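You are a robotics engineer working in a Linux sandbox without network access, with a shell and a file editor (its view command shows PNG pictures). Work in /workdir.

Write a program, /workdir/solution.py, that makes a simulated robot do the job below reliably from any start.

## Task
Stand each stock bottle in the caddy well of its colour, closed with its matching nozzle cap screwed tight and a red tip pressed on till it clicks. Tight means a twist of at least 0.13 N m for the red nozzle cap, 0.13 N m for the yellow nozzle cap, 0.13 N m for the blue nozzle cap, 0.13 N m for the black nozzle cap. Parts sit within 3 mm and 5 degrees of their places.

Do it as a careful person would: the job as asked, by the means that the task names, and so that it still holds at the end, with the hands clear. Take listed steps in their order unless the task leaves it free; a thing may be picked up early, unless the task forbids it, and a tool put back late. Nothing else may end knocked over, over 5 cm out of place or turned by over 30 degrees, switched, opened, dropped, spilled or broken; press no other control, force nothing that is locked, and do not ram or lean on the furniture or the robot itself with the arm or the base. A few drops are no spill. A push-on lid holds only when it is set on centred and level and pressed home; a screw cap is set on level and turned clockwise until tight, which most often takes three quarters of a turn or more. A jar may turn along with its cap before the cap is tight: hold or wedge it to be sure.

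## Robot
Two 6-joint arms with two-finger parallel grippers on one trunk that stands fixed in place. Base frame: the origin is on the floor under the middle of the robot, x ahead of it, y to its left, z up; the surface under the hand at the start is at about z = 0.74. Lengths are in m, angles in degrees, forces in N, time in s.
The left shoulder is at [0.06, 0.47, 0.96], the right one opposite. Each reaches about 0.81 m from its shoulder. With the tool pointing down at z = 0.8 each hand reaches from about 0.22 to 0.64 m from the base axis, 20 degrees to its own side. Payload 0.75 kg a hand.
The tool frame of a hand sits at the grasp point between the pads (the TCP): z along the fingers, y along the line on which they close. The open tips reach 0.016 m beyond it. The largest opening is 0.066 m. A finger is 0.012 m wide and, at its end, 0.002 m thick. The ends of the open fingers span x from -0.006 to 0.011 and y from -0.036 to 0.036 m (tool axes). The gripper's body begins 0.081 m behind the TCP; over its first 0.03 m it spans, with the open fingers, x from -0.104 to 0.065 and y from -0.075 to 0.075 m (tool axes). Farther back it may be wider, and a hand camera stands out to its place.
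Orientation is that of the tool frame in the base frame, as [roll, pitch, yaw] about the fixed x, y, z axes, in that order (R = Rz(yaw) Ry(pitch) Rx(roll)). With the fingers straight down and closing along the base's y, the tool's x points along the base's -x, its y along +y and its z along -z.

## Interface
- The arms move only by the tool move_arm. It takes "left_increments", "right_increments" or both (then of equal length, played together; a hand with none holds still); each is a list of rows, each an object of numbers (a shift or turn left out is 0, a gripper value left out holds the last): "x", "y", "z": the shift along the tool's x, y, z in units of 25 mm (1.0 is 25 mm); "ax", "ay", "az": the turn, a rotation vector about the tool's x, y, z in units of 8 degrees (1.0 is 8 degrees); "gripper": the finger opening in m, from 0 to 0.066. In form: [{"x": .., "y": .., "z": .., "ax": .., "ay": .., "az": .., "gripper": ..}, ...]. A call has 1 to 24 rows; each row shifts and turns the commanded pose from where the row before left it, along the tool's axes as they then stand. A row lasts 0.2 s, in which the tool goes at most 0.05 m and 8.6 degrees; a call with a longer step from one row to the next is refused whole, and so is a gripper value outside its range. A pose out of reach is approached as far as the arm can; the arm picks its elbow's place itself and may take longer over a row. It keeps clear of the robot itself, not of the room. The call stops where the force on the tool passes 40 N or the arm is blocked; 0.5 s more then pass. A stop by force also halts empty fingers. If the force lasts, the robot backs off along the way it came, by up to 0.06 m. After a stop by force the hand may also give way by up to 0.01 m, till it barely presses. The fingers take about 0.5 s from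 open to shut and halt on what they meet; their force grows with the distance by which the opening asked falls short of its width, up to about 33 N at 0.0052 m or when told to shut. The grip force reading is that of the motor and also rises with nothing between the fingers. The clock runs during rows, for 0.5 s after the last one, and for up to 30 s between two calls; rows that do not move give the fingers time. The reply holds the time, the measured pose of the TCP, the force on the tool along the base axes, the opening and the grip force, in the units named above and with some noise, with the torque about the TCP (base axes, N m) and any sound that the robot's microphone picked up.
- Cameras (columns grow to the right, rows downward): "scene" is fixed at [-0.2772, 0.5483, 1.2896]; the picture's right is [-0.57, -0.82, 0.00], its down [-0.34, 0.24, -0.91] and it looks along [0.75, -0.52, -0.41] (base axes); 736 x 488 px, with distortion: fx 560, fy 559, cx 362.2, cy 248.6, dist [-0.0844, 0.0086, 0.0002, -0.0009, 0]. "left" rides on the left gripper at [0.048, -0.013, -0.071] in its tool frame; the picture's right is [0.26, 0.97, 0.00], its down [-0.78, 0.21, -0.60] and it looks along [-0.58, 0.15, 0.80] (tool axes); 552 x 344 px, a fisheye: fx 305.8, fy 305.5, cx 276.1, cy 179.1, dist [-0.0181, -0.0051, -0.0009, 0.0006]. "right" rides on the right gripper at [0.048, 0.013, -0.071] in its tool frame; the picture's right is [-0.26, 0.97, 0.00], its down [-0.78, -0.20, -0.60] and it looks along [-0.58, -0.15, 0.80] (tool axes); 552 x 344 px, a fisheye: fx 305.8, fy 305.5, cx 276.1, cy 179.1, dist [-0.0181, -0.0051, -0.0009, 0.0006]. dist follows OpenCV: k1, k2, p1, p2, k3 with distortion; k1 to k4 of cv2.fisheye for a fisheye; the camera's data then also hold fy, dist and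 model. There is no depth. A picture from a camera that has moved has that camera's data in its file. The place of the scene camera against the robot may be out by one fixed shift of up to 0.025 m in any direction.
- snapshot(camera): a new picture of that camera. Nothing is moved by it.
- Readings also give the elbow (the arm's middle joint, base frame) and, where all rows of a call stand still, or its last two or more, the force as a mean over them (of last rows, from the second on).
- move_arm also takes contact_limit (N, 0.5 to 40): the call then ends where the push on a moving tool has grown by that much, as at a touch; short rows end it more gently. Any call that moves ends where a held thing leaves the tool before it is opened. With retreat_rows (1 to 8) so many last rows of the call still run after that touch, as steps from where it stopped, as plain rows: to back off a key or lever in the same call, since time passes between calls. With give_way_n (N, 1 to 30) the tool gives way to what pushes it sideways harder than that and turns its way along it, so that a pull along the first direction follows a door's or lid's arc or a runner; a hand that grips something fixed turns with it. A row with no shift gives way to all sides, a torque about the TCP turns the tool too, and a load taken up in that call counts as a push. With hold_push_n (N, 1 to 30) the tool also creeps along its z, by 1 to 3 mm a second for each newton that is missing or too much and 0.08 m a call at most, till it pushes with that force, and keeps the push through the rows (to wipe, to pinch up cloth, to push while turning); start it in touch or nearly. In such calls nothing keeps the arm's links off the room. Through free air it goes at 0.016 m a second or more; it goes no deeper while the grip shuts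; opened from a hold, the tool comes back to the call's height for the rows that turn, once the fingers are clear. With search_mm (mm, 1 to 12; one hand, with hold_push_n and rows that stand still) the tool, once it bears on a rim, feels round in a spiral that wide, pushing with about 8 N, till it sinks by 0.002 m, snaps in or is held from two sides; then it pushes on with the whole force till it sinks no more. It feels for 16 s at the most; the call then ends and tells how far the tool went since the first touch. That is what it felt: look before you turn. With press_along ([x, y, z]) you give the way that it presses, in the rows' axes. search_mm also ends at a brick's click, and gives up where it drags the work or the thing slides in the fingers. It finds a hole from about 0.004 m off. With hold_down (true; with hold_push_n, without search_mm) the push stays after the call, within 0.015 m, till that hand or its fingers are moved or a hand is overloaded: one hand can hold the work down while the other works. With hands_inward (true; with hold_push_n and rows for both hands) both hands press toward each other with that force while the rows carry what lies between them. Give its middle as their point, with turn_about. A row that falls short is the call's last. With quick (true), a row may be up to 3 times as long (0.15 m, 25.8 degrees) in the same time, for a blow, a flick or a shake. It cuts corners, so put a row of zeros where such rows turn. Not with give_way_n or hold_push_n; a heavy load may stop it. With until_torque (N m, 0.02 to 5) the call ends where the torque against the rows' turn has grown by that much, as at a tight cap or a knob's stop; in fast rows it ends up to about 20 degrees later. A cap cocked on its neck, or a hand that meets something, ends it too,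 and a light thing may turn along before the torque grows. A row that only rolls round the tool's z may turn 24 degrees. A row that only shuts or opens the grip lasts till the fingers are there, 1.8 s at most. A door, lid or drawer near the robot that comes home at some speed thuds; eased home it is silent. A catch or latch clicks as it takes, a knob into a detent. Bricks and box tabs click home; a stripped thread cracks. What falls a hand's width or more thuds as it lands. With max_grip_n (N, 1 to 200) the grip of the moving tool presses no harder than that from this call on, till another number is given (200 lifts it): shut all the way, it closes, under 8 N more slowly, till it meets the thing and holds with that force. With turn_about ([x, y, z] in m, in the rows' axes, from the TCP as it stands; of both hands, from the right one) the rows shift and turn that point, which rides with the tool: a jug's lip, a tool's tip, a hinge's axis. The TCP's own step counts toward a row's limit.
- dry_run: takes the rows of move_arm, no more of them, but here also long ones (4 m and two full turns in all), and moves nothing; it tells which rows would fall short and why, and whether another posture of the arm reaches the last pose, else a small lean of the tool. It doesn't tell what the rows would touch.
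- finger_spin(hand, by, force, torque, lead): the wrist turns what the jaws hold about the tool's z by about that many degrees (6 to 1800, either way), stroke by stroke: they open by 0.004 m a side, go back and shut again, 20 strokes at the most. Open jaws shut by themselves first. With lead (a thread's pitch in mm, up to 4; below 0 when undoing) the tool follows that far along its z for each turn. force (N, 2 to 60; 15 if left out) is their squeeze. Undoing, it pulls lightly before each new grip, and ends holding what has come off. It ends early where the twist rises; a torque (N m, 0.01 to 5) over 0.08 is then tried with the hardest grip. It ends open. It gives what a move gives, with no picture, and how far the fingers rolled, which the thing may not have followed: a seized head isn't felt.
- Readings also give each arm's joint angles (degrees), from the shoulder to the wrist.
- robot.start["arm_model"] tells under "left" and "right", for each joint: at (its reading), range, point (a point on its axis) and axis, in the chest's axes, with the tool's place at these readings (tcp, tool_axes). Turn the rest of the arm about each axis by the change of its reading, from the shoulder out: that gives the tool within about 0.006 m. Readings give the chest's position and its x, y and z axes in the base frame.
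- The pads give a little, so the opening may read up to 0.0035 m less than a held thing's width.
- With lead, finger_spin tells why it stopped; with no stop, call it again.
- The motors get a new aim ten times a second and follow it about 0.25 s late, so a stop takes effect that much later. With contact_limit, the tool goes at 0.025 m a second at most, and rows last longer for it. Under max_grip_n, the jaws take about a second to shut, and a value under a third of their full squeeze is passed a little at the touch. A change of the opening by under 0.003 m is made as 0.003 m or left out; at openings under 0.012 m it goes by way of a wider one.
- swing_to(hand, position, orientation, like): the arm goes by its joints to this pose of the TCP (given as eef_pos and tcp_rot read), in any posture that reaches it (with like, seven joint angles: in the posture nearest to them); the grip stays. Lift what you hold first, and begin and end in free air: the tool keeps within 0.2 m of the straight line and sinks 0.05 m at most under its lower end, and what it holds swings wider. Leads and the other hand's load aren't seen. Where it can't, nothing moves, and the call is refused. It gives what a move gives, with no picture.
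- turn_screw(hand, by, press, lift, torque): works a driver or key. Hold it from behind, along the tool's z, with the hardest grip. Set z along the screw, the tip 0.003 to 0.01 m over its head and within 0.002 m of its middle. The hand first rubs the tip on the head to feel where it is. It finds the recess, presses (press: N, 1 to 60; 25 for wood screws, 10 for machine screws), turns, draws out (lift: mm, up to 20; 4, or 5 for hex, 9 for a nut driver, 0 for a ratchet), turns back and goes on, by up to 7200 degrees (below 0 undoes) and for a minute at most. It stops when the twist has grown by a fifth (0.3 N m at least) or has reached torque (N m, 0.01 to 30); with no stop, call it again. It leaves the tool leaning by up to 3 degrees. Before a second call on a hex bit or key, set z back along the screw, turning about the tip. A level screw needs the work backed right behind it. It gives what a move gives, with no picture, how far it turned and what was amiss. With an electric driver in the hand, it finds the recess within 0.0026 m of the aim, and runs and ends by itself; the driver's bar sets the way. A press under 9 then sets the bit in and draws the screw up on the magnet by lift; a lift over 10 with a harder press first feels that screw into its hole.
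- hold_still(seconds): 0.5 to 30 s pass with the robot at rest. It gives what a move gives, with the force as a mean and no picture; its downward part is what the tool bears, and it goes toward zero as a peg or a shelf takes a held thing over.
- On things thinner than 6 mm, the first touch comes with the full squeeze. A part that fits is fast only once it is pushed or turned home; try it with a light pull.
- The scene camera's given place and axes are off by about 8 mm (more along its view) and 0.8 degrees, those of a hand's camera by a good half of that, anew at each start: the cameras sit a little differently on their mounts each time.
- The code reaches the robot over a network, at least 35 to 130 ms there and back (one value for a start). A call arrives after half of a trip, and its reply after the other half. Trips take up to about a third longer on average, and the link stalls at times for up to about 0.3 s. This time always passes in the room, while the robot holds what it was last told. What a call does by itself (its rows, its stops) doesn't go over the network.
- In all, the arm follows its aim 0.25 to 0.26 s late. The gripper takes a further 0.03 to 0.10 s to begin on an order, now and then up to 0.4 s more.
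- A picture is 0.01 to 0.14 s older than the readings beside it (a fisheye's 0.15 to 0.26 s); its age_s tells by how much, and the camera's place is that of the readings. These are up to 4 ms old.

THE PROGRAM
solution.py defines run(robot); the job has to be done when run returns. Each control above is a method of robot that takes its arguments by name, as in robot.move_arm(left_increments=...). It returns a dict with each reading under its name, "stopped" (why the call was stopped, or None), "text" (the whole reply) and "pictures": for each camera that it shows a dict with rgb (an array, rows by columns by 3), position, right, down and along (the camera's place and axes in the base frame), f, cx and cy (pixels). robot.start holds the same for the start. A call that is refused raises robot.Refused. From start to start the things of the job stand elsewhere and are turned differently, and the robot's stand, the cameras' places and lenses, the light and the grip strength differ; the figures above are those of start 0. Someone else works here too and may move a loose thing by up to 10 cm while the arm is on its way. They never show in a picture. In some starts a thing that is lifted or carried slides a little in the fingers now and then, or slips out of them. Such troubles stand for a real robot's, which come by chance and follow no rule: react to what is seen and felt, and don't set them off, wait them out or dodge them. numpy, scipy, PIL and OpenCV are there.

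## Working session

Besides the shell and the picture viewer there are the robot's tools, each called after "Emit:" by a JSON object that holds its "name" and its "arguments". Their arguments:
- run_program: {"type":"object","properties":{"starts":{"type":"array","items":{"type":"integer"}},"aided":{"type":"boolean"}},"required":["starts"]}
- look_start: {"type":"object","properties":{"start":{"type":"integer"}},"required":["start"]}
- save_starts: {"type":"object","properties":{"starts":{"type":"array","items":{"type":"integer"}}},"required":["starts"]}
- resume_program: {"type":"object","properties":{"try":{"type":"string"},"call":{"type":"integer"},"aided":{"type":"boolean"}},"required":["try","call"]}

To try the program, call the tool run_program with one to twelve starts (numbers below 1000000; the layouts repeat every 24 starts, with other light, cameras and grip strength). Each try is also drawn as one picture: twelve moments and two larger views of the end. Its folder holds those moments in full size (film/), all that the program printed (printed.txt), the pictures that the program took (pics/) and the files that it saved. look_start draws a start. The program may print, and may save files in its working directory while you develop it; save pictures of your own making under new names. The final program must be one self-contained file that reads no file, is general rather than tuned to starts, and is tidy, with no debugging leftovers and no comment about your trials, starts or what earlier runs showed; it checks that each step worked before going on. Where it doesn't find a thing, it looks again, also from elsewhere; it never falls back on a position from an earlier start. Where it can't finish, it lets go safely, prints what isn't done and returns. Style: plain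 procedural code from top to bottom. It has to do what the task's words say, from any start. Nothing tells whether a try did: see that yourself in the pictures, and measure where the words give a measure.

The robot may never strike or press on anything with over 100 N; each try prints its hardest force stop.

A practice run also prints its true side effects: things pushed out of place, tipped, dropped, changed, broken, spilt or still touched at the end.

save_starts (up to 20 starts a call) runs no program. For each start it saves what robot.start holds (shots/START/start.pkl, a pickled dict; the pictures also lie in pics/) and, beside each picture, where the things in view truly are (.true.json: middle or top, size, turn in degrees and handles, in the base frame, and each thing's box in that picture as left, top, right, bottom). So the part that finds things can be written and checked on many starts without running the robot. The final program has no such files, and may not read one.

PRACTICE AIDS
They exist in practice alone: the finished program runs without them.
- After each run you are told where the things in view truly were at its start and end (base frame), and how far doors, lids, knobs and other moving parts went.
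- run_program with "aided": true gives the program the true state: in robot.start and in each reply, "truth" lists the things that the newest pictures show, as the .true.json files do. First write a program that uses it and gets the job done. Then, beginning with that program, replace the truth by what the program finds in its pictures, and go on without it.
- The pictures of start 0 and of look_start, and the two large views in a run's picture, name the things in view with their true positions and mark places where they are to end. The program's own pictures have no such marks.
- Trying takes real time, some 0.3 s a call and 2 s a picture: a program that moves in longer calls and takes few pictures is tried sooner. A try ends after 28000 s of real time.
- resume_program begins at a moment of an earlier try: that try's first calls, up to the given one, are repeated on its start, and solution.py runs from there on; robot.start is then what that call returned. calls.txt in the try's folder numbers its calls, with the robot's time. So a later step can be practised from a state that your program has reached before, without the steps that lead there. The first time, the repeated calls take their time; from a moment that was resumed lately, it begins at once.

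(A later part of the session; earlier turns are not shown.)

```bash
cd /workdir && cat src/f_plan.py
```

```text
# ---------------------------------------------------------------- keeping clear

# The parts as cylinders: from, to, radius.
CYLINDERS = {"bottle": ((0, 0.143, 0.0254), (0.143, 0.162, 0.016)), "cap": ((0, 0.015, 0.019), (0.015, 0.034, 0.0038)), "tip": ((0, 0.02, 0.0065),)}
# Heights and radii of balls that cover a carried part.
LOAD_BALLS = {"bottle": [(z, 0.028) for z in (0.014, 0.04, 0.07, 0.1, 0.128)] + [(0.152, 0.019)], "cap": [(0.01, 0.021), (0.029, 0.006)], "tip": [(0.01, 0.012)]}
OVER_BOTTLES = 0.95
BACK_OFF = 0.045
LIFT = 0.045
PARKING = {"left": (0.24, 0.42, 1.08), "right": (0.24, -0.42, 1.08)}


def stack_heights(thing, height=0.0):
    return [(thing["kind"], height)] + [entry for rider, rise in thing["riders"] for entry in stack_heights(rider, height + rise)]


def box_gap(centres, pose, low, high):
    local = (centres - pose[0]) @ pose[1]
    beyond = np.maximum(low - local, local - high)
    return norm(np.maximum(beyond, 0)) + np.minimum(beyond.max(-1), 0)


def part_gap(centres, kind, p, axis):
    height = np.einsum("...i,...i", centres - p, axis)
    off = np.sqrt(np.maximum(np.einsum("...i,...i", centres - p, centres - p) - height ** 2, 0))
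    beyond = [(np.maximum(low - height, height - high), off - radius) for low, high, radius in CYLINDERS[kind]]
    return np.min([np.hypot(np.maximum(a, 0), np.maximum(b, 0)) + np.minimum(np.maximum(a, b), 0) for a, b in beyond], 0)


def gaps(centres, radii, left_out=(), arm=None, floor=True):
    """The room between sets of balls and each obstacle; the first is the zone where leaflet and cloth may be."""
    board = world.get("board", (np.array([0.4, 0, BOARD_Z]), np.eye(3)))
    easel = board[0] + [0.125, 0.025, -0.009], about(1, 20 * DEG)
    leaflet = box_gap(centres, easel, [0, -0.29, -0.1], [0.2, 0.29, 0.29])
    cloth = box_gap(centres, (board[0], np.eye(3)), [0.13, -0.6, -0.1], [0.3, -0.4, 0.07])
    robot_plate = box_gap(centres, (np.zeros(3), np.eye(3)), [-1, -0.62, 0], [0.18, 0.62, 0.835])
    side_wall = centres[..., 1] - board[0][1] + 0.62
    found = [np.minimum(leaflet, cloth), robot_plate, side_wall]
    if floor:
        found.append(centres[..., 2] - TABLE_Z)
    if floor and "board" in world:
        found.append(box_gap(centres, board, [*-BOARD_HALF, -0.1], [*BOARD_HALF, 0.001]))
    if "board" in world:
        found.append(box_gap(centres, world["caddy"], [*-CADDY_HALF, -0.1], [*CADDY_HALF, 0]))
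    if sum(thing["kind"] == "bottle" for thing in things) + len(job.get("gone", ())) < len(COLOURS):
        found.append(box_gap(centres, (np.zeros(3), np.eye(3)), [0.25, -1, 0], [1, 1, OVER_BOTTLES]))
    found += [part_gap(centres, thing["kind"], thing["p"], thing["axis"]) for thing in other_things(*left_out)]
    if arm:
        theirs, sizes = arm_balls(arm, joints(arm), arms[arm]["width"])
        squares = np.sum(centres ** 2, -1)[..., None] - 2 * centres @ theirs.T + np.sum(theirs ** 2, -1)
        found.append((np.sqrt(np.abs(squares)) - sizes).min(-1) - 0.004)
    return np.stack([(gap - radii).min(-1) for gap in found], -1)


def arm_gaps(hand, q, width, left_out=(), both=True, loaded=False):
    centres, radii = arm_balls(hand, q, width)
    radii = 1.15 * radii + 0.001
    if loaded:
        p, R = forward(arms[hand]["base"], q)
        heights, sizes = np.array([(rise + z, size) for kind, rise in stack_heights(arms[hand]["held"]) for z, size in LOAD_BALLS[kind]]).T
        load = arms[hand]["grip"][0] + heights[:, None] * arms[hand]["grip"][1]
        centres, radii = np.concatenate([centres, p[..., None, :] + load @ np.swapaxes(R, -1, -2)], -2), np.r_[radii, sizes]
    return gaps(centres, radii, left_out, other_hand(hand) if both else None)


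def posture_cost(q):
    """Grows near the ends of the joints' ranges and the stretched wrist; infinite beyond them."""
    spare = np.minimum(q - JOINT_LOW, JOINT_HIGH - q)
    cost = np.exp(-np.abs(spare) / (8 * DEG)).sum(-1) + 3 * np.exp(-np.abs(q[..., 4]) / (10 * DEG)) + 0.3 * q[..., 3] ** 2
    return np.where((spare > 0).all(-1) & (np.abs(q[..., 4]) > 6 * DEG), cost, np.inf)


def crowding_cost(room):
    """Grows as the room shrinks; a graze, which the balls' own margin mostly covers, is a last resort."""
    least = room[..., 1:].min(-1)
    cost = np.exp(-np.maximum(room[..., 1:], 0) / 0.006).sum(-1) + np.maximum(0.02 - room[..., 0], 0) * 40
    return np.where(least > -0.003, cost + (least < 0) * (10 - 5000 * least), np.inf)


def raised(hand, q, height):
    """The joint path straight up by that height, or as far as the arm gets."""
    p, R = forward(arms[hand]["base"], q)
    path = straight_path(hand, q, p + height * EZ, R, int(height / 0.01) + 1)
    return np.vstack([q, path[np.cumprod(((path > JOINT_LOW) & (path < JOINT_HIGH)).all(1)) > 0]])


def keeps_clear(hand, way, marks, margin):
    """The way as a dense joint path if it keeps the margin, less near ends that have less room; else None."""
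    arm = arms[hand]
    left_out = family(arm["held"]) if arm["held"] else ()
    for spacing in (0.12, 0.02):
        dense = np.linspace(0, marks[-1], int(marks[-1] / spacing) + 4)
        path = np.stack([np.interp(dense, marks, way[:, j]) for j in range(6)], 1)
        room = arm_gaps(hand, path, arm["width"], left_out, loaded=bool(left_out))
        ends = room[[0, -1]] - 0.2 * np.abs(room[[0, -1]]) - 0.001
        away = np.maximum(np.stack([dense, dense[::-1]]) - 0.05, 0)[..., None] * 0.1
        if (room <= np.minimum(margin, (ends[:, None] + away).min(0))).any():
            return None
    return path


def find_way(hand, start, goal):
    """A joint path to goal that keeps clear of everything: direct, over raised ends or by way of chance postures."""
    chance, heights = np.random.default_rng(0), (0, 0.06, 0.12, 0.2)
    lifts = [(raised(hand, start, up), raised(hand, goal, down)[::-1]) for up in heights for down in heights]
    for margin, tries in ((0.02, 0), (0.02, 120), (0.008, 400)):
        ways = [np.vstack(pair) for pair in lifts]
        for out, back in (lifts[k] for k in chance.integers(len(lifts), size=tries)):
            via = (out[-1] + back[0]) / 2 + chance.normal([0, -0.2, 0, 0, 0, 0], [0.25, 0.25, 0.25, 0.3, 0.4, 0.6])
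            ways.append(np.vstack([out, np.clip(via, JOINT_LOW, JOINT_HIGH), back]))
        marks = [np.r_[0, np.cumsum(np.abs(np.diff(way, axis=0)) @ [0.5, 0.5, 0.35, 0.15, 0.2, 0.06] + 1e-9)] for way in ways]
        for way, mark in sorted(zip(ways, marks), key=lambda entry: entry[1][-1]):
            path = keeps_clear(hand, way, mark, margin)
            if path is not None:
                return path
    return None


def parking(hand):
    return inverse(arms[hand]["base"], np.array(PARKING[hand]), tool_axes(0, 0, 0))


def route(hand, goal):
    """A free joint path to goal, if need be by way of a place high up; else None."""
    path = find_way(hand, joints(hand), goal)
    for via in (inverse(arms[hand]["base"], np.array(PARKING[hand]) * [1.6, 0.5, 1], tool_axes(0, 0, 0)), parking(hand)):
        if path is None:
            legs = find_way(hand, joints(hand), via), find_way(hand, via, goal)
            path = None if any(leg is None for leg in legs) else np.vstack(legs)
    return path


def lift_clear(hand):
    """Lifts an empty hand straight up over the bottles, as far as that is free."""
    path = raised(hand, joints(hand), max(OVER_BOTTLES + 0.06 - tool_pose(hand)[0][2], 0))
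    room = arm_gaps(hand, path, arms[hand]["width"])
    free = np.cumprod((room > np.minimum(room[0], 0.008) - 0.001).all(1)).sum()
    if free > 2:
        follow(hand, paced(hand, path[:free], 0.6))


def bend_wrist(hand, path):
    """Leaves a posture with the wrist stretched, where rows stall: by the joints, along the path or else with the wrist alone."""
    goals = [path[np.argmax(np.abs(path[:, 4]) > min(bend * DEG, 0.9 * abs(path[-1, 4])))] for bend in (12, 7)]
    for side in np.sign(path[-1, 4]) * np.array([1, -1]):
        way = np.array([joints(hand), np.r_[joints(hand)[:4], side * 9 * DEG, joints(hand)[5]]])
        if keeps_clear(hand, way, [0, 0.1], 0.005) is not None:
            goals.append(way[1])
    for q in goals:
        try:
            return swing(hand, q)
        except job["robot"].Refused:
            continue
    return follow(hand, paced(hand, np.linspace(joints(hand), goals[-1], 10), 0.4))


def travel(hand, goal):
    """Moves to the joint angles goal along a free way."""
    for _ in range(6):
        path = route(hand, goal)
        if path is None and not arms[hand]["held"]:
            lift_clear(hand)
            path = route(hand, goal)
        require(path is not None, f"the {hand} arm finds no free way")
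        if abs(joints(hand)[4]) < 4 * DEG:
            reply = bend_wrist(hand, path)
        else:
            reply = follow(hand, paced(hand, path, 0.7 if arms[hand]["held"] else 1.0))
        if reply["stopped"]:
            wait(1)
        require(not reply["stopped"], f"the {hand} arm was stopped: {reply['stopped']}")
        if norm(tool_pose(hand)[0] - forward(arms[hand]["base"], goal)[0]) < 0.015 and abs(joints(hand)[3] - goal[3]) < 30 * DEG:
            return
    raise RuntimeError(f"the {hand} arm does not get where it is sent")


def park(hand):
    if not arms[hand]["held"] and np.abs(joints(hand) - parking(hand)).max() > 3 * DEG:
        travel(hand, parking(hand))


# ---------------------------------------------------------------- choosing grasps and views

def grasps(kind):
    """Rows of: height on the part, angle of its axis to the hand's, skew of the fingers, depth between them, opening, cost."""
    if kind == "bottle":
        return np.array([(height, angle, 0, depth, width, abs(abs(angle) - 40) / 100 + (width < 0.06) * 1.5)
                         for height in (0.07, 0.09, 0.11, 0.13) for depth, width in ((0.006, 0.065), (0.011, 0.057))
                         for angle in (0, 20, -20, 40, -40, 55, -55, 70, -70, 85, -85, 105, -105, 125, -125)])
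    if kind == "cap":
        return np.array([(0.008, angle, 0, depth, width, abs(angle) / 15 + (width < 0.05) + 300 * (depth - 0.01))
                         for depth in (0.01, 0.0125) for width in (0.054, 0.045)
                         for angle in (0, 10, -10, 20, -20, 40, -40, 65, -65, 90, -90, 110, -110)])
    return np.array([(0.011 if -110 < angle < 90 else 0.014, angle, 0, depth, width,
                      abs(abs(angle) - 62) / 25 + (angle > 0) * 0.7 + 2 * (abs(angle) > 90) + (width < 0.02) + 600 * (depth - 0.012))
                     for depth in (0.012, 0.013, 0.014, 0.015) for width in (0.022, 0.018)
                     for angle in (0, 25, -25, 50, -50, 58, -58, 66, -66, 75, -75, 85, -85, 100, -100, 115, -115, 130, -130)])


def tight_grasps():
    """Further grasps for a tip that is hemmed in: off its middle and askew."""
    return np.array([(height, side * angle, skew, depth, 0.019, 10 + abs(skew) / 6 + 600 * (depth - 0.012))
                     for height in (0.007, 0.011, 0.0155) for skew in (0, -12, 12) for depth in (0.013, 0.0145)
                     for side in (1, -1) for angle in range(42, 139, 6)])


def grip_of(rows):
    """A part's lower end and axis in the tool's frame, for rows of grasps."""
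    axis = about(2, rows[:, 2] * DEG) @ about(1, -rows[:, 1] * DEG) @ -EZ
    return np.array([0.0034, 0.0003, 0]) + rows[:, 3:4] * EZ - rows[:, 0:1] * axis, axis


def poses_round(p, axis, grip, count):
    """The tool poses all round an axis that bring the grip's point and axis to p and axis."""
    frame = about(2, np.arctan2(axis[1], axis[0])) @ about(1, np.arccos(np.clip(axis[2], -1, 1)))
    R = frame @ about(2, np.arange(count) * 2 * np.pi / count) @ (np.diag([1, -1, -1]) @ turn_onto(grip[1], -EZ))
    return p - R @ grip[0], R


def rate(hand, p, R, width, shut, left_out, rise):
    """The cost of tool poses at a part, with the fingers open and shut, on the way up by rise and on the way back along the fingers."""
    base, both = arms[hand]["base"], arms[other_hand(hand)]["held"] is not None
    q = inverse(base, p, R)
    up, back = inverse(base, p + rise, R, q), inverse(base, p - BACK_OFF * R[..., 2], R, q)
    cost = np.mean([posture_cost(stage) for stage in (q, up, back)], 0) + 0.1 * np.abs(np.nan_to_num(q[..., 5]))
    for stage, widths, share in ((q, width, 0.7), (q, shut, 0.4), (up, shut, 0.5), (back, width, 0.5)):
        for opening in np.unique(widths):
            left = np.isfinite(cost) & (widths == opening)
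            if left.any():
                cost[left] += share * crowding_cost(arm_gaps(hand, stage[left], opening, left_out, both))
    return cost


def rate_grips(hand, thing, grips, widths, p, axis, rise, left_out, count=36):
    """For each grip the cost and the tool pose of the best way to have the part at p and axis."""
    at, R = map(np.array, zip(*[poses_round(p, axis, grip, count) for grip in grips]))
    cost = rate(hand, at, R, np.reshape(widths, (-1, 1)), 2 * RADIUS[thing["kind"]], left_out, rise)
    cost += np.abs(R[..., 2, 1]) * (8 if thing["kind"] == "tip" else 1.5)
    best = np.arange(len(cost)), cost.argmin(1)
    return cost[best], at[best], R[best]


def rolling_aside(thing):
    """The lying bottles that lie so close to a lying bottle that a finger has to part them."""
    lying = [other for other in things if other["kind"] == thing["kind"] == "bottle" and max(other["axis"][2], thing["axis"][2]) < 0.2]
    return [other for other in lying if part_gap(middle(thing), "bottle", other["p"], other["axis"]) < RADIUS["bottle"] + 0.012]


def plan_grasp(thing, hands, goal=None, rows=None, count=36):
    """The cheapest hand and grasp to take a part and bring it to a goal (place, axis, way in); its cost is infinite if there is none."""
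    rows = grasps(thing["kind"]) if rows is None else rows
    body, (p, axis) = hand_balls(OPEN)[:-2 * len(FINGER_BALLS)], grip_of(rows)
    room = np.min([part_gap(body[:, None, :3], kind, p + rise * axis, axis) - body[:, 3:] for kind, rise in stack_heights(thing)], (0, 1))
    rows = rows[room > 0.006]
    own_cost = rows[:, 5] + min(thing["troubles"], 3) * np.random.default_rng(thing["troubles"]).uniform(-0.5, 0.5, len(rows))
    if thing["kind"] == "bottle":
        upright = thing["axis"][2] > 0.9 and (goal is None or goal[1][2] > 0.9)
        own_cost += 8 * (0.13 - rows[:, 0]) if upright else 40 * np.abs(rows[:, 0] - 0.075)
    plans, hemmed_in = [], True
    for hand in hands:
        cost, at, R = rate_grips(hand, thing, zip(*grip_of(rows)), rows[:, 4], thing["p"], thing["axis"], LIFT * EZ,
                                 family(thing) + rolling_aside(thing), count)
        cost, usable = cost + own_cost, np.isfinite(cost)
        hemmed_in &= not usable.any()
        if goal is not None and usable.any():
            cost[usable] += rate_grips(hand, thing, zip(*grip_of(rows[usable])), rows[usable, 4], *goal, family(thing))[0]
        best = cost.argmin()
        plans.append(dict(cost=cost[best], hand=hand, depth=rows[best, 3], opening=rows[best, 4], p=at[best], R=R[best]))
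    if hemmed_in and thing["kind"] == "tip" and count == 36:
        return plan_grasp(thing, hands, goal, tight_grasps(), 108)
    return min(plans, key=lambda plan: plan["cost"])


def plan_view(hand, point, left_out, distances, wanted):
    """Joint angles from which the hand's camera has a free view of a point, from near one of the wanted directions."""
    side = 1 if hand == "left" else -1
    grip = np.array([0.049, -0.013 * side, -0.071]), unit([0.39, -0.1 * side, -0.914])
    ways = np.vstack([np.cos(rise) * ring_directions(18) + np.sin(rise) * EZ for rise in np.array([20, 35, 50, 70]) * DEG])
    sight = gaps(point + ways[:, None] * np.linspace(0.05, max(distances), 12)[:, None], 0.008, left_out, other_hand(hand), False)[:, 1:]
    best, free = (np.inf, None), ways[sight.min(1) > 0]
    for rank, distance in enumerate(distances if len(free) else ()):
        q = inverse(arms[hand]["base"], *map(np.array, zip(*[poses_round(point + distance * way, way, grip, 12) for way in free])))
        cost = posture_cost(q) + 0.2 * np.abs(q - joints(hand)).sum(-1) + 0.5 * rank
        cost += 4 * norm(free[:, None] - unit(wanted)).min(1)[:, None]
        q, cost = q[np.isfinite(cost)], cost[np.isfinite(cost)]
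        if len(q):
            cost += crowding_cost(arm_gaps(hand, q, OPEN) - 0.017)
            cost += 2 * (arm_gaps(hand, 0.85 * q + 0.15 * joints(hand), OPEN).min(-1) < 0.02)
            best = min(best, (cost.min(), q[cost.argmin()]), key=lambda entry: entry[0])
    return best[1]
```

```bash
cd /workdir && cat src/g_look.py
```

```text
# ---------------------------------------------------------------- looking round

# Places and tool angles from which the left hand looks over the table; the right hand takes their mirror images.
SURVEY = ((0.22, 0.16, 1.01, -10, 20, 10), (0.49, 0.43, 1.04, -20, 50, -170), (0.51, 0.04, 1.01, -20, 40, -120),
          (0.56, 0.34, 1.1, -80, 50, 130), (0.28, 0.0, 1.03, -80, 0, -100), (0.39, 0.43, 1.02, -100, 50, -130),
          (0.46, 0.38, 1.03, -40, -10, 70), (0.32, 0.0, 1.01, 0, 60, -120))
parts = [dict(kind=kind, colour="red" if kind == "tip" else colour, number=4 * i + k,
              riders=[], done=False, turned=0, troubles=0, vain_searches=0)
         for i, kind in enumerate(PROFILE) for k, colour in enumerate(COLOURS)]


def known(part):
    return len(other_things(part)) < len(things)


def loose_parts(*kinds):
    """The parts of these kinds that are not fixed on another part."""
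    riding = [rider["number"] for part in parts for rider, _ in part["riders"]]
    return [part for part in parts if part["kind"] in kinds and part["number"] not in riding]


def look(hand):
    return prepare(take_shot(hand))


def survey(poses, shift=0.0):
    shots = []
    for hand, side in zip(HANDS, (1, -1)):
        park(other_hand(hand))
        set_fingers(hand, OPEN)
        for x, y, z, heading, lean, spin in poses:
            q = inverse(arms[hand]["base"], np.array([x - shift, side * (y - shift), z]), tool_axes(side * heading, lean, side * spin))
            if arm_gaps(hand, q, OPEN).min() > 0.01:
                travel(hand, q)
                shots.append(take_shot(hand))
    park("right")
    return shots


def fit_caddy(shots, spread, reaches):
    """The caddy's pose moved to where its edges are in the shots, and the share of the edges that agree then."""
    before, total, clears = world["caddy"], np.zeros(6), [shot["clear"].copy() for shot in shots]
    for shot, clear in zip(shots, clears):
        for thing in things:
            if thing["kind"] == "bottle":
                blot(clear, shot, hull_points(thing), 3)
    for reach in reaches:
        origin = world["caddy"][0]
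        J, miss, weight = map(np.concatenate, zip(*[caddy_misses(shot, reach, origin, clear) for shot, clear in zip(shots, clears)]))
        change = robust_step(J, miss, weight, np.array(spread), -total, reach)
        total += change
        world["caddy"] = shifted(world["caddy"], change, origin)
    pose, world["caddy"] = world["caddy"], before
    return pose, np.sum((weight > 0.3) & (np.abs(miss - J @ change) < 1.5)) / (np.sum(weight >= 0) + 5)


def note_caddy(pose):
    """Notes where the caddy is, and with it the bottles that are done."""
    world["caddy"] = pose
    for bottle in loose_parts("bottle"):
        if bottle["done"]:
            put(bottle, *well_floor(bottle["colour"]))


def find_caddy(shots):
    """Fits the caddy where it was or, failing that, where one of the shots shows it."""
    spread, reaches, fits = [0.01, 0.01, 0.002, 0.05, 0.05, 0.1], (14, 10, 6, 4, 3, 2), []
    for start in itertools.chain([world["caddy"]], (sight_caddy(shot)[1] for shot in shots)):
        if start is not None and not any(share > 0.6 for _, share in fits):
            world["caddy"] = start
            fits.append(fit_caddy(shots, spread, reaches))
    note_caddy(max(fits, key=lambda entry: entry[1])[0])


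def absent(part, shots):
    """Whether the shots clearly show that a part is not in its place."""
    seen = fit(part, views_of(part, shots), [0.002] * 3 + [0.01] * 3, slack=0.004)
    return seen["shown"] > 40 and seen["match"] < 0.4


def check_done(shots):
    """Takes back what the shots do not bear out: a bottle in its well, the tip on it."""
    for bottle in loose_parts("bottle"):
        if bottle["done"] and absent(bottle, shots):
            bottle["done"] = False
        elif bottle["done"] and absent(family(bottle)[2], shots):
            things[:] = other_things(family(bottle)[2])
            bottle["done"], family(bottle)[1]["riders"] = False, []


def note_found(part, found):
    put(part, found["p"], found["axis"])
    if not known(part):
        things.extend(family(part))


def take_stock(shots):
    """Checks the known parts against the shots and searches them for the others.

    The first round is lenient, since parts that are not yet known may hide each other; the second goes strip by strip.
    """
    for least, strips in ((0.5, 1), (0.6, 4)):
        centres = [(0.48, ((k + 0.5) / strips - 0.5) * 1.12) for k in range(strips)]
        for part in loose_parts(*PROFILE):
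            if known(part) and not part["done"]:
                seen = best_fit(part, shots, 0.004)
                if plausible(seen, least):
                    note_found(part, seen)
                else:
                    things[:] = other_things(*family(part))
        for part in loose_parts(*PROFILE):
            found = None if known(part) else search(part, shots, centres, (0.3, 0.56 / strips), least)
            if found:
                note_found(part, found)


def seek(part):
    """Looks for a missing part from close by, spot after spot, beginning where it was last. Tells whether it is found."""
    if part["vain_searches"] >= 2:
        return False
    spots = np.array([[x, y, BOARD_Z] for x in (0.33, 0.48, 0.63, 0.76) for y in np.arange(-3, 4) * 0.15])
    last = part.get("p", np.array([0.45, {"bottle": 0.3, "cap": -0.3, "tip": 0}[part["kind"]], BOARD_Z]))
    shots = []
    for spot in spots[np.argsort(norm(spots - last))]:
        hand = min(HANDS, key=lambda side: norm(spot - SHOULDER[side]) + bool(arms[side]["held"]))
        park(other_hand(hand))
        set_fingers(hand, OPEN)
        across = unit(np.cross(spot - SHOULDER[hand], EZ))
        for wanted in ([EZ], [0.8 * EZ + across, 0.8 * EZ - across]):
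            q = plan_view(hand, spot, (), (0.28, 0.34), wanted)
            if q is not None and arm_gaps(hand, q, OPEN).min() > 0.005 and find_way(hand, joints(hand), q) is not None:
                travel(hand, q)
                shots.append(look(hand))
        found = search(part, shots, [spot], (0.14, 0.14)) if len(shots) > 1 else None
        if found:
            note_found(part, found)
            return True
    part["vain_searches"] += 1
    return False


def confirm(thing, shots):
    """Fits a part that rests where it is believed to be; one that is hidden is left as it is."""
    seen = refit(thing, shots)
    if not is_flat(thing):
        seen = likelier(seen, refit(levelled(seen), shots))
    if thing["kind"] == "tip" and abs(seen["axis"][2]) < 0.7:
        other = refit(turned_round(seen), shots)
        seen = other if other["evidence"] > seen["evidence"] + 8 else seen
    if seen["shown"] > 15 and seen["match"] < 0.45:
        lose(thing, "is not where it was")
    if seen["shown"] > 15:
        seen = rested(seen)
        put(thing, seen["p"], seen["axis"])


def grip_spread(thing):
    """How far a part may shift and turn in the fingers, along the tool's axes."""
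    play = 0.001 + 0.1 * RADIUS[thing["kind"]]
    return [play, 0.0015, play, 0.015, 0.1, 0.015]


def note_grip(hand, seen):
    p, R = tool_pose(hand)
    arms[hand]["grip"] = (seen["p"] - p) @ R, seen["axis"] @ R
    put(arms[hand]["held"], seen["p"], seen["axis"])


def fit_in_fingers(hand, thing, shots, slack=0.006):
    return fit(thing, views_of(thing, shots), grip_spread(thing), tool_pose(hand)[1], slack)


def check_grip(hand, shots):
    """Measures how the held part sits in the fingers."""
    seen = fit_in_fingers(hand, arms[hand]["held"], shots)
    if seen["shown"] > 15 and seen["match"] > 0.4:
        note_grip(hand, seen)


def has_slid(hand, shots):
    """Tries how the held part may have slid or swung in the fingers. Notes it and tells so if the shots bear that out."""
    thing, (p, R) = arms[hand]["held"], tool_pose(hand)
    step, pivot = 0.5 * RADIUS[thing["kind"]], p + R @ [0.0034, 0, 0.01]
    best = fit_in_fingers(hand, thing, shots)
    lead = best["evidence"] + 10
    for angle, along, across in itertools.product(range(-60, 61, 15), range(-2, 3), range(-1, 2)):
        at, axis = shifted((thing["p"], thing["axis"]), np.r_[0, 0, 0, angle * DEG * R[:, 1]], pivot)
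        at = at + step * (along * axis + 0.8 * across * np.cross(axis, R[:, 1]))
        seen = fit_in_fingers(hand, dict(thing, p=at, axis=axis), shots, 0.6 * step)
        merit = seen["evidence"] - abs(angle) / 4 - abs(along) - abs(across)
        if merit > lead and seen["match"] > 0.55:
            best, lead = seen, merit
    slid = best["match"] > 0.4 and (norm(middle(best) - middle(thing)) > 0.005 or angle_between(best["axis"], thing["axis"]) > 12 * DEG)
    if slid:
        note_grip(hand, best)
    return slid


def fit_pair(hand, pair, poses, shots, change):
    """Fits the held part and the part that it goes on at once; a shot by the other hand shifts as a whole.

    change is the first guess of how both have moved from poses and how that shot is shifted. Gives the evidence, the poses and the shots.
    """
    spread = np.r_[grip_spread(pair[0]), 0.006, 0.006, 0.002, [0.004] * 3, [0.003] * 3]
    axes, total, fitted = np.eye(15), 0, poses
    axes[:6, :6] = np.kron(np.eye(2), tool_pose(hand)[1])
    for slack in (0.004, 0.003, 0.003, 0.002, 0.001, 0, 0, 0):
        total = total + change
        fitted = [shifted(pose, move, pose[0] + pose[1] * BODY[part["kind"]] / 2) for part, pose, move in zip(pair, fitted, (axes @ change)[:12].reshape(2, 6))]
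        blocks, moved = [], [dict(shot, at=shot["at"] + total[12:] * (shot["hand"] != hand)) for shot in shots]
        for part, pose in zip(pair, fitted):
            put(part, *pose)
        for shot in moved:
            shot["clear"] = clear_view(shot)
            for k, part in enumerate(pair):
                reach = reach_for(part, shot, slack)
                own, miss, weight, _, contrast, _ = thing_misses(part, shot, view_of(part, shot), reach)
                J = np.zeros((len(own), 15))
                J[:, 6 * k:6 * k + 6], J[:, 12:] = own, -own[:, :3] * (shot["hand"] != hand)
                blocks.append((J @ axes, miss, weight, contrast))
        J, miss, weight, contrast = map(np.concatenate, zip(*blocks))
        change = robust_step(J, miss, weight, np.hypot(spread, 0.7 * total), -total, reach)
    met = np.clip(weight / 0.5, 0, 1) * np.exp(-0.5 * (miss / 1.3) ** 2)
    return np.sum((met + contrast - 0.6)[weight >= 0]) - 2 * np.sum(np.log1p(0.5 * (total / spread) ** 2)), fitted, moved


def line_up(hand, base, shots):
    """Measures the held part against the part that it goes on. Tells whether that one is seen in its place."""
    pair = arms[hand]["held"], base
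    poses, ray = [(part["p"], part["axis"]) for part in pair], unit(middle(pair[0]) - shots[0]["at"])
    guesses = [np.r_[step * ray @ tool_pose(hand)[1], np.zeros(12)] for step in (0, 0.004, -0.004, -0.008, -0.012, -0.016)]
    guesses += [np.r_[np.zeros(6), shift, np.zeros(6)] for shift in 0.008 * ring_directions(6)]
    if len(shots) > 1:
        guesses += [np.r_[np.zeros(12), shift] for shift in 0.0045 * ring_directions(6) @ shots[1]["axes"].T]
    _, poses, shots = max((fit_pair(hand, pair, poses, shots, guess) for guess in guesses), key=lambda entry: entry[0])
    for part, pose in zip(pair, poses):
        put(part, *pose)
    note_grip(hand, pair[0])
    return fit(base, views_of(base, shots), [1e-5] * 6, slack=0)["match"] > 0.45


def line_up_with_well(hand, shots):
    """Fits the caddy and then the held bottle; a shot by the other hand is shifted to agree on the caddy."""
    pose, share = fit_caddy(shots, [0.004, 0.004, 0.001, 0.005, 0.005, 0.02], (10, 7, 5, 3, 2))
    require(share > 0.6, "the caddy is not where it was")
    world["caddy"] = pose
    for shot in shots[1:]:
        shot["at"] = shot["at"] + pose[0] - fit_caddy([shot], [0.001] * 3 + [1e-5] * 3, (4, 3, 2))[0][0]
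    check_grip(hand, shots)


def uncovering_shot(hand, shot):
    """The shot, or a new one from a little aside if the held cap hides the bottle under it."""
    held, (p, R) = arms[hand]["held"], tool_pose(hand)
    if held["kind"] != "cap" or angle_between(shot["at"] - middle(held), EZ) > 24 * DEG:
        return shot
    for step in (0.035, 0.025, -0.035):
        at = p + step * unit(shot["axes"][:, 1] * [1, 1, 0])
        q = inverse(arms[hand]["base"], at, R, joints(hand))
        if np.isfinite(posture_cost(q)) and arm_gaps(hand, q, arms[hand]["width"], [held]).min() > 0.004:
            glide(hand, at, R)
            return look(hand)
    return shot


def side_shots(hand, point, left_out):
    """A shot of a point by the other hand, across the view of this hand's camera, if there is such a view.

    A finger would hide a tip from the side, so that is seen from higher up and from beyond the fingers' ends.
    """
    helper, (p, R) = other_hand(hand), tool_pose(hand)
    ray = unit((point - p - R @ [0.048, 0, -0.071]) * [1, 1, 0])
    slant = 0.75 * ray + 0.8 * EZ if arms[hand]["held"]["kind"] == "tip" else 0.35 * EZ
    q = plan_view(helper, point, left_out, (0.17, 0.22, 0.28, 0.35), [slant + side * np.cross(ray, EZ) for side in (1, -1)])
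    if q is None or find_way(helper, joints(helper), q) is None:
        return []
    set_fingers(helper, OPEN)
    travel(helper, q)
    shot = look(helper)
    park(helper)
    return [shot]
```

```bash
cd /workdir && cat exp/swing.py; tail -40 runs/027_start1114/trace.txt | cut -c1-220; cat runs/027_start1114/printed.txt | tail
```

```text
def work(shots):
    take_stock(shots); find_bottles()
    try:
        for k in (3,2,1):
            stand_in_well(parts[k]); parts[k]['done']=True; free_hands()
        bring_to_station(parts[0]); free_hands()
        t=min(loose_parts('tip'),key=lambda t:norm(middle(t)-[.468,.003,.755]))
        if norm(middle(t)-[.468,.003,.755])<.03: lay_aside(pick_up(t,HANDS,None)); free_hands()
        t=max(loose_parts('tip'),key=lambda t:middle(t)[0]); goal=seat('tip',parts[0])
        make_ready(t,HANDS,goal); _say('caddy now',world['caddy'][0]*1000,np.arctan2(world['caddy'][1][1,0],world['caddy'][1][0,0])/DEG)
        lay_aside(pick_up(t,HANDS,goal)); free_hands(); print('tip taken')
        stand_in_well(parts[0]); free_hands(); print('red in')
    except RuntimeError as e: print('Trouble',e)
0 0  survey
54 109  take_stock
54 109   stock missing []
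54 109  stand_in_well black bottle3
54 109 . grasp black bottle3
58 147 ..  fit black bottle [58] d [-2.  -0.9  0.1] 0.1 m0.90 a0.82 c0.69
62 152 ..  shut right [130. -84. 6.0 65] cost 0.8 e [-3.2 -0.2  0.1] F[-3.1 -6.3  2.6] o49.5   32.9
63 155 . aim right black bottle3
66 161 .. side_shots right
71 173 ..  grip black bottle [66] (array([1. , 0.5, 2.5]), np.float64(0.9))
71 173 ..  caddy [66, 70] [-1.   0.7 -0.1] 0.93
71 173 ..  caddy [70] [ 0. -0. -0.] 0.93
71 173 ..  grip black bottle [66, 70] (array([-0.2, -0.6, -0. ]), np.float64(1.0))
73 178 .  near e [ 0.1  0.1 -0.7] 0.3 F[ 0.7  0.5 -0.4] o49.5  
74 180 .  bear () e [-1.   0.3 27.9] 0.4 F[-2.4 -1.5 -0.3] o49.5  
75 183 .  bear (2, 4, 4) e [-1.5  0.3 -1.9] 0.7 F[-0.7 -0.1  4.6] o49.5  
75 183 . let_go right
78 187  free_hands
80 194  stand_in_well blue bottle2
80 194 . grasp blue bottle2
84 200 ..  fit blue bottle [84] d [-1.  -0.2 -0.1] 0.0 m0.85 a0.65 c0.35
87 205 ..  shut left [129. -40. 6.0 65] cost 1.0 e [ 0.6  0.3 -0.7] F[-4.5  3.   0.1] o49.9   32.7
88 208 . aim left blue bottle2
88 208 .. !! there is no way to put the blue bottle in its place 
88 208  free_hands
88 208 . lay_aside left
88 208 .. set_down left
92 215 ... side_shots left
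97 226 ...  grip blue bottle [92] (array([-0.6,  1.7, -0.4]), np.float64(0.6))
101 234 ...  near e [-0.5 -0.5 -0.5] 0.2 F[ 2.3 -3.9 -3.5] o49.7  
102 235 ...  bear (1, 2.5, 2.5) e [0.7 0.1 1.3] 0.2 F[-1.  -0.4  3.7] o49.7  
102 235 ... let_go left
Trouble there is no way to put the blue bottle in its place
Not done: the red bottle.
Not done: the yellow bottle.
Not done: the blue bottle.
END t=246 1 of 4
```

```bash
cd /workdir && cat src/c_camera.py src/d_calib.py
```

```text
# ---------------------------------------------------------------- pictures

def take_shot(hand):
    wait(0.5)
    return make_shot(hand, job["robot"].snapshot(camera=hand)["pictures"][hand])


def make_shot(hand, picture):
    p, R = forward(SHOULDER[hand], arms[hand]["read"])
    axes = np.array([picture["right"], picture["down"], picture["along"]], float).T
    shot = dict(hand=hand, reads={side: arms[side]["read"] for side in HANDS}, widths={side: arms[side]["width"] for side in HANDS},
                given=((picture["position"] - p) @ R, R.T @ axes), dist=np.array(picture["dist"], float),
                focus=np.array([picture["f"], picture["fy"]]), middle=np.array([picture["cx"], picture["cy"]]),
                image=cv2.GaussianBlur(np.asarray(picture["rgb"], np.float32), (0, 0), 0.7))
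    place_camera(shot)
    return shot


def mount(shot):
    """The shot as seen from the tool's frame."""
    arm = arms[shot["hand"]]
    return dict(shot, at=shot["given"][0] + arm["mount"][:3], axes=turn(arm["mount"][3:]) @ shot["given"][1])


def place_camera(shot):
    arm, local = arms[shot["hand"]], mount(shot)
    p, R = shot["tool"] = forward(arm["base"], shot["reads"][shot["hand"]] + arm["offsets"])
    shot["at"], shot["axes"] = p + R @ local["at"], R @ local["axes"]


def project(shot, points):
    seen = (points - shot["at"]) @ shot["axes"]
    off = np.hypot(seen[..., 0], seen[..., 1]) + 1e-12
    angle = np.arctan2(off, seen[..., 2])
    square, k = np.minimum(angle, 1.4) ** 2, shot["dist"]
    bent = angle * (1 + square * (k[0] + square * (k[1] + square * (k[2] + square * k[3]))))
    return shot["middle"] + shot["focus"] * seen[..., :2] * (bent / off)[..., None]


def pixel_slopes(shot, points):
    """Pixels of the points, and how they move with the points."""
    pixels = project(shot, points + np.vstack([np.zeros(3), np.eye(3) * 1e-4])[:, None])
    return pixels[0], np.moveaxis(pixels[1:] - pixels[0], 0, -1) * 1e4


def sample(image, pixels):
    """The image at the pixels, zero outside it."""
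    count = pixels.size // 2
    flat = np.zeros((count // 256 + 1, 256, 2), np.float32)
    flat.reshape(-1, 2)[:count] = pixels.reshape(-1, 2)
    values = cv2.remap(image, flat, None, cv2.INTER_LINEAR)
    return values.reshape((-1,) + image.shape[2:])[:count].reshape(pixels.shape[:-1] + image.shape[2:])


def blot(mask, shot, corners, margin=2):
    """Takes the convex body with these corners out of the mask."""
    points = (corners[:, None] + np.linspace(0, 1, 7)[:, None, None, None] * (corners - corners[:, None])).reshape(-1, 3) \
        if len(corners) <= 16 else corners
    points = points[unit(points - shot["at"]) @ shot["axes"][:, 2] > 0.1]
    if len(points) > 2:
        hull = cv2.convexHull(np.round(project(shot, points)).astype(np.int32))
        cv2.fillConvexPoly(mask, hull, 0)
        cv2.polylines(mask, [hull], True, 0, 2 * margin + 1)


def finger_points(points, side, width):
    return points * [1, side, 1] + [0, side * width / 2 + 0.0003, 0]


def finger_pieces(width, sides=(1, -1)):
    """The corners of convex pieces that make up the fingers, in the tool's frame."""
    slices = [FINGER_END + share * (FINGER_ROOT - FINGER_END) for share in np.linspace(0, 1, 5)] + [FINGER_HEEL]
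    return [finger_points(np.vstack(pair), side, width) for side in sides for pair in zip(slices, slices[1:])]


def clear_view(shot):
    """A mask of the pixels that neither the own fingers nor the other arm cover."""
    mask, other = np.ones(shot["image"].shape[:2], np.float32), other_hand(shot["hand"])
    for corners in finger_pieces(shot["widths"][shot["hand"]]):
        blot(mask, mount(shot), corners, 3)
    q = shot["reads"][other] + arms[other]["offsets"]
    p, R = forward(arms[other]["base"], q)
    facing = unit(shot["at"] - p) @ R[:, 1] * (shot["widths"][other] < 0.02)
    for corners in finger_pieces(shot["widths"][other], [side for side in (1, -1) if side * facing > -0.4]):
        blot(mask, shot, p + corners @ R.T, 2)
    centres, radii = arm_balls(other, q, shot["widths"][other])
    distance = norm(centres - shot["at"])
    drawn = ((centres - shot["at"]) @ shot["axes"][:, 2] > 0.2 * distance) & (radii > FINGER_BALLS[:-2, 3].max())
    for (u, v), size in zip(project(shot, centres[drawn]), ((radii + 0.006) / distance)[drawn]):
        cv2.circle(mask, (int(u), int(v)), int(1.15 * size * shot["focus"][0]), 0, -1)
    return mask


def ramp(value, low, high):
    return np.clip((value - low) / (high - low), 0, 1).astype(np.float32)


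def colour_maps(shot):
    """For each colour, how much each pixel looks like it."""
    image = shot["image"] * arms[shot["hand"]]["balance"] + 6
    red, green, blue = np.moveaxis(image, 2, 0) / image.max(2)
    light = image.max(2) / np.percentile(image.max(2)[shot["clear"] > 0], 75)
    redness, yellowness = np.maximum(red - green, 0), green - blue
    return dict(red=ramp(redness - 1.5 * np.abs(yellowness), 0.08, 0.4),
                yellow=ramp(yellowness - 0.6 * redness, 0.17, 0.3),
                blue=ramp(-yellowness - redness, 0.08, 0.3),
                black=ramp(np.log(light), np.log(0.7), np.log(0.24)) * ramp(np.abs(yellowness), 0.22, 0.12) * ramp(redness, 0.4, 0.25),
                wood=np.maximum(ramp(red - blue, 0.08, 0.16) * ramp(redness, 0.55, 0.45), ramp(shot["image"][..., 1], 225, 245)),
                light=light)


def prepare(shot):
    place_camera(shot)
    shot["clear"] = clear_view(shot)
    shot["maps"] = colour_maps(shot)
    return shot


def line_points(a, b, spacing):
    count = max(2, int(norm(b - a) / spacing))
    return a + (np.arange(count)[:, None] + 0.5) / count * (b - a), np.tile(unit(b - a), (count, 1))


def ring_directions(count):
    angles = np.arange(count) * 2 * np.pi / count
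    return np.stack([np.cos(angles), np.sin(angles), 0 * angles], 1)


def edge_misses(shot, points, along, outward, reach, origin, inside, clear=None, lenient=0.0, depth=0.0):
    """Seeks the edge across each outline point, up to reach pixels off.

    The map inside is to fall across the edge, or from depth pixels within it; lenient is the weight of an edge where it does not.
    Gives how the misses change as the outline shifts and turns about origin, the misses and their weights;
    a point that is hidden has the weight -1.
    """
    pixels, slopes = pixel_slopes(shot, points)
    tangent = unit(np.einsum("nij,nj->ni", slopes, along))
    normal = tangent[:, ::-1] * [-1, 1]
    across = np.einsum("ni,nij->nj", normal, slopes)
    sign = np.where(np.sum(across * outward, 1) < 0, -1, 1)[:, None]
    normal, across = normal * sign, across * sign
    steps = np.arange(-reach - 2, reach + 2.01, 0.5)
    probes = pixels[:, None] + normal[:, None] * steps[:, None]
    profile = sample(shot["image"], probes + np.array([-1.2, 0, 1.2])[:, None, None, None] * tangent[:, None]).mean(0)
    strength = norm(profile[:, 2:] - profile[:, :-2])[:, 2:-2]
    free = sample(shot["clear"] if clear is None else clear, probes) > 0.99
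    free = free[:, :-6] & free[:, 6:] & free[:, 3:-3]
    values, deeper = sample(inside, probes), sample(inside, probes - depth * normal[:, None])
    fits = np.maximum(ramp(values[:, :-6] - values[:, 6:], 0.0, 0.15), 0.8 * ramp(deeper[:, :-6] - values[:, 6:], 0.0, 0.15))
    fits = np.maximum(fits, np.reshape(lenient, (-1, 1)))
    steps = steps[3:-3]
    merit = np.sqrt(strength) * fits * free * np.exp(-0.5 * (steps / reach) ** 2)
    merit[:, 1:-1] *= (strength[:, 1:-1] >= strength[:, 2:]) & (strength[:, 1:-1] >= strength[:, :-2])
    best, index = merit[:, 1:-1].argmax(1) + 1, np.arange(len(points))
    before, peak, after = (strength[index, best + k] for k in (-1, 0, 1))
    miss = steps[best] + 0.25 * np.clip((before - after) / (before - 2 * peak + after - 1e-9), -2, 2)
    weight = ramp(peak, 2, 8) * fits[index, best] * (merit[index, best] > 0)
    return np.hstack([across, np.cross(points - origin, across)]), miss, np.where(free[:, len(steps) // 2], weight, -1)


def robust_step(J, miss, weight, spread, wanted, reach):
    """The change that best removes the misses, drawn toward wanted within spread; stray misses count little."""
    change = np.zeros(J.shape[1])
    for k in range(6):
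        scale = max(0.6, reach * 0.7 * 0.65 ** k)
        weights = 0.3 * np.maximum(weight, 0) / (1 + ((miss - J @ change) / scale) ** 2) ** 2 / min(scale, 1.5) ** 2
        change = np.linalg.solve(J.T @ (J * weights[:, None]) + np.diag(spread ** -2.0), J.T @ (miss * weights) + wanted / spread ** 2)
    return change


# ---------------------------------------------------------------- the fixtures, and the arms' own errors

def box_corners(pose, low, high):
    return pose[0] + np.array(list(itertools.product(*zip(low, high)))) @ pose[1].T


def caddy_corners():
    return box_corners(world["caddy"], [*-CADDY_HALF, -CADDY_HEIGHT], [*CADDY_HALF, 0])


def rectangle_outline(half):
    """Points, tangents and outward directions round a rectangle."""
    corners = np.array([[i * half[0], j * half[1], 0] for i, j in ((1, -1), (1, 1), (-1, 1), (-1, -1), (1, -1))])
    points, along = map(np.vstack, zip(*[line_points(a, b, 0.01) for a, b in zip(corners, corners[1:])]))
    return points, along, np.cross(along, EZ)


def caddy_misses(shot, reach, origin, clear=None):
    p, R = world["caddy"]
    outward = np.tile(ring_directions(28), (4, 1))
    rims = np.repeat(WELLS, 28, 0) + WELL_RADIUS * outward, np.cross(EZ, outward), outward
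    points, along, outward = (np.vstack(pair) @ R.T for pair in zip(rims, rectangle_outline(CADDY_HALF)))
    lenient = np.arange(len(points)) >= 4 * 28
    return edge_misses(shot, p + points, along, outward, reach, origin, -shot["maps"]["light"], clear, lenient)


def board_misses(shot, reach, origin):
    p, R = world["board"]
    points, along, outward = (part @ R.T for part in rectangle_outline(BOARD_HALF))
    clear = shot["clear"].copy()
    blot(clear, shot, caddy_corners(), 4)
    J, miss, weight = edge_misses(shot, p + points, along, outward, reach, origin, -shot["maps"]["light"], clear)
    return J, miss, weight * (np.sum((p + points - shot["at"]) * outward, 1) > 0)


def finger_misses(shot, reach):
    """The outline of the open fingers in a shot, against the shift and turn of the camera's mount."""
    local, parts = mount(shot), []
    for side in (1, -1):
        end, root = (finger_points(corners, side, shot["widths"][shot["hand"]]) for corners in (FINGER_END, FINGER_ROOT))
        for a, b, out in ((end[1], root[1], EX), (end[3], root[3], -EX), (end[0], end[3], EZ)):
            points, along = line_points(a, a + 0.85 * (b - a), 0.002)
            parts.append((points, along, np.tile(out, (len(points), 1))))
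    clear = np.ones(shot["image"].shape[:2], np.float32)
    J, miss, weight = edge_misses(local, *map(np.vstack, zip(*parts)), reach, local["at"], -shot["image"].max(2) / 255, clear)
    return -J, miss, weight


def fingers_shot(shots):
    """The brightest of several shots for each pixel, which leaves only the fingers dark."""
    shot = dict(shots[0], image=np.max([shot["image"] for shot in shots], 0))
    arm = arms[shot["hand"]]
    for reach in (30, 24, 16, 10, 6, 3):
        arm["mount"] += robust_step(*finger_misses(shot, reach), ERROR_SPREAD[9:] * [1, 1, 1, 0.01, 0.01, 0.01], -arm["mount"], reach)
    return shot


def find_wells(shot, height):
    """Places where a dark round hole shows in wood at this height."""
    step = 0.002
    grid = np.stack(np.meshgrid(np.arange(0.24, 0.74, step), np.arange(-0.42, 0.36, step), [height], indexing="ij"), -1)[:, :, 0]
    pixels = project(shot, grid)
    light = cv2.GaussianBlur(np.log(sample(shot["maps"]["light"], pixels) + 0.05), (0, 0), 1)
    wood = sample(shot["maps"]["wood"] * shot["clear"], pixels) > 0.5
    score = np.zeros(light.shape, np.float32)
    for direction in ring_directions(16)[:, :2]:
        outer, inner = (tuple(-np.round(direction * radius / step).astype(int)) for radius in (0.032, 0.021))
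        rise = np.roll(light, outer, (0, 1)) - np.roll(light, inner, (0, 1))
        score += np.clip(rise / 0.25, -1, 1) * np.roll(wood, outer, (0, 1)) * np.roll(wood, inner, (0, 1)) / 16
    score = cv2.GaussianBlur(score, (0, 0), 2)
    return grid[(score == cv2.dilate(score, np.ones((25, 25)))) & (score > 0.55)]


def sight_caddy(shot):
    """The caddy as one shot shows it, told by its holes and colour marks: merit, pose, and which well is seen where."""
    holes = find_wells(shot, BOARD_Z + CADDY_HEIGHT)
    if len(holes) == 0:
        return 0, None, []
    R = about(2, np.arange(0, 360, 3) * DEG)
    p = holes[:, None, None] - np.einsum("aij,kj->kai", R, WELLS)

    def shown(name, places):
        pixels = project(shot, p[..., None, :] + np.einsum("aij,kj->aki", R, places))
        return (2 * sample(shot["maps"][name], pixels) - 1) * sample(shot["clear"], pixels)

    wells = p[..., None, :] + np.einsum("aij,kj->aki", R, WELLS)
    gaps = norm(wells[..., None, :] - holes)
    merit = ramp(gaps.min(-1), 0.016, 0.004).sum(-1) + 0.3 * shown("wood", WELLS).sum(-1)
    for k in (0, 2):
        marks = WELLS[k] + MARK_OFFSET + np.array([[x, y, 0] for x in (-0.008, 0.008) for y in (-0.003, 0, 0.003)])
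        merit = merit + shown(COLOURS[k], marks).max(-1)
    best = np.unravel_index(merit.argmax(), merit.shape)
    seen = [(k, project(shot, holes[gap.argmin()])) for k, gap in enumerate(gaps[best]) if gap.min() < 0.014]
    return merit[best], (p[best], R[best[2]]), seen


def table_grid(step, height):
    return np.stack(np.meshgrid(np.arange(0.18, 0.86, step), np.arange(-0.62, 0.62, step), [height], indexing="ij"), -1)[:, :, 0]


def find_board(shots):
    """The grey board is where the wood of the table ends all round."""
    step = 0.004
    grid, votes, counts = table_grid(step, BOARD_Z - 0.001), 0, 0.5
    for shot in shots:
        clear, pixels = shot["clear"].copy(), project(shot, grid)
        blot(clear, shot, caddy_corners())
        votes = votes + sample((2 * shot["maps"]["wood"] - 1) * clear, pixels)
        counts = counts + sample(clear, pixels)
    offsets = np.stack(np.meshgrid(*[np.arange(-90, 91) * step] * 2, indexing="ij"), -1)
    found = []
    for yaw in np.arange(-110, -69, 2) * DEG:
        beyond = (np.abs(offsets @ about(2, yaw)[:2, :2]) - BOARD_HALF).max(-1)
        score = cv2.filter2D(np.float32(votes / counts), -1, np.float32(np.sign(beyond) * (np.abs(beyond) < 0.025)), borderType=cv2.BORDER_CONSTANT)
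        found.append((score.max(), grid.reshape(-1, 3)[score.argmax()], about(2, yaw)))
    return max(found, key=lambda entry: entry[0])[1:]


def camera_twists(shot, origin):
    """How the camera shifts and turns about origin with each of its arm's 15 errors."""
    arm, R = arms[shot["hand"]], shot["tool"][1]
    twists = np.zeros((6, 15))
    twists[:, :6] = joint_twists(arm["base"], shot["reads"][shot["hand"]] + arm["offsets"], origin)
    twists[:3, 6:9], twists[:3, 9:12] = np.eye(3), R
    twists[:3, 12:], twists[3:, 12:] = np.cross(R.T, origin - shot["at"]).T, R
    return twists


def shifted(pose, change, origin):
    R = turn(change[3:])
    return origin + R @ (pose[0] - origin) + change[:3], R @ pose[1]


def adjust(shots, sightings, fingers, reach):
    """One step that fits the errors of both arms and the poses of caddy and board to what the shots show."""
    origin, blocks = world["caddy"][0], []

    def add(hand, arm_part, miss, weight, column=0, own=0):
        J = np.zeros((len(miss), 42))
        J[:, column:column + 6] = own
        J[:, 15 * HANDS.index(hand):][:, :15] = arm_part
        blocks.append((J, miss, weight))

    for shot, column, (J, miss, weight) in sightings(origin):
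        add(shot["hand"], -J @ camera_twists(shot, origin), miss, weight, column, J)
    for shot in fingers:
        J, miss, weight = finger_misses(shot, 3)
        add(shot["hand"], np.hstack([np.zeros((len(J), 9)), J]), miss, weight)
    errors = [np.r_[arms[hand]["offsets"], arms[hand]["base"] - SHOULDER[hand], arms[hand]["mount"]] for hand in HANDS]
    level = np.r_[0, 0, BOARD_Z + CADDY_HEIGHT - origin[2], np.cross(world["caddy"][1][:, 2], EZ)]
    spread = np.r_[ERROR_SPREAD, ERROR_SPREAD, 0.05, 0.05, 0.003, 0.05, 0.05, 0.1, 0.05, 0.05, 1e-6, 1e-6, 1e-6, 0.1]
    change = robust_step(*map(np.concatenate, zip(*blocks)), spread, np.r_[-errors[0], -errors[1], level, np.zeros(6)], reach)
    for hand, error in zip(HANDS, errors + change[:30].reshape(2, 15)):
        arms[hand].update(offsets=error[:6], base=SHOULDER[hand] + error[6:9], mount=error[9:])
    world["caddy"] = shifted(world["caddy"], change[30:36], origin)
    if "board" in world:
        world["board"] = shifted(world["board"], change[36:], origin)
    for shot in shots:
        place_camera(shot)


def well_misses(shot, seen, origin):
    p, R = world["caddy"]
    points = p + WELLS[[k for k, _ in seen]] @ R.T
    pixels, slopes = pixel_slopes(shot, points)
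    J = np.concatenate([slopes, np.cross((points - origin)[:, None], slopes)], -1)
    return J.reshape(-1, 6), (np.array([pixel for _, pixel in seen]) - pixels).ravel(), np.ones(2 * len(seen))


def balance_colours(shots):
    """Sets each camera's gains so that the board looks grey."""
    p, R = world["board"]
    points = p + (np.random.default_rng(0).uniform(-0.9, 0.9, (400, 3)) * [*BOARD_HALF, 0]) @ R.T
    for hand in HANDS:
        seen = []
        for shot in shots:
            clear, pixels = shot["clear"].copy(), project(shot, points)
            blot(clear, shot, caddy_corners())
            if shot["hand"] == hand:
                seen.append(sample(shot["image"], pixels)[sample(clear, pixels) > 0.99])
        seen = np.vstack(seen) + 1
        arms[hand]["balance"] = np.float32(1 / np.median(seen / seen[:, 1:2], 0))


def calibrate(shots):
    """Finds caddy and board, and from them the errors of the arms' readings. Tells whether the shots then agree."""
    fingers = [fingers_shot([shot for shot in shots if shot["hand"] == hand]) for hand in HANDS]
    sighted = [(shot, *sight_caddy(prepare(shot))) for shot in shots]
    sighted = [entry for entry in sighted if entry[1] > 2.4]
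    if min(sum(entry[0]["hand"] == hand for entry in sighted) for hand in HANDS) < 2:
        return False
    world["caddy"] = max(sighted, key=lambda entry: entry[1])[2]
    for reach in (60, 30, 12, 5):
        adjust(shots, lambda origin: [(shot, 30, well_misses(shot, seen, origin)) for shot, _, _, seen in sighted], fingers, reach)
    world["board"] = find_board(shots)
    balance_colours(shots)
    world["board"] = find_board([prepare(shot) for shot in shots])
    for reach in (10, 8, 6, 4, 3, 2, 2):
        adjust(shots, lambda origin: [(shot, column, misses(shot, reach, origin)) for shot in shots
                                      for column, misses in ((30, caddy_misses), (36, board_misses))], fingers, reach)
    agreement = []
    for hand in HANDS:
        _, miss, weight = map(np.concatenate, zip(*[caddy_misses(shot, 3, shot["at"]) for shot in shots if shot["hand"] == hand]))
        agreement.append(np.mean(np.abs(miss[weight > 0.5]) < 1.2))
    return min(agreement) > 0.75
```

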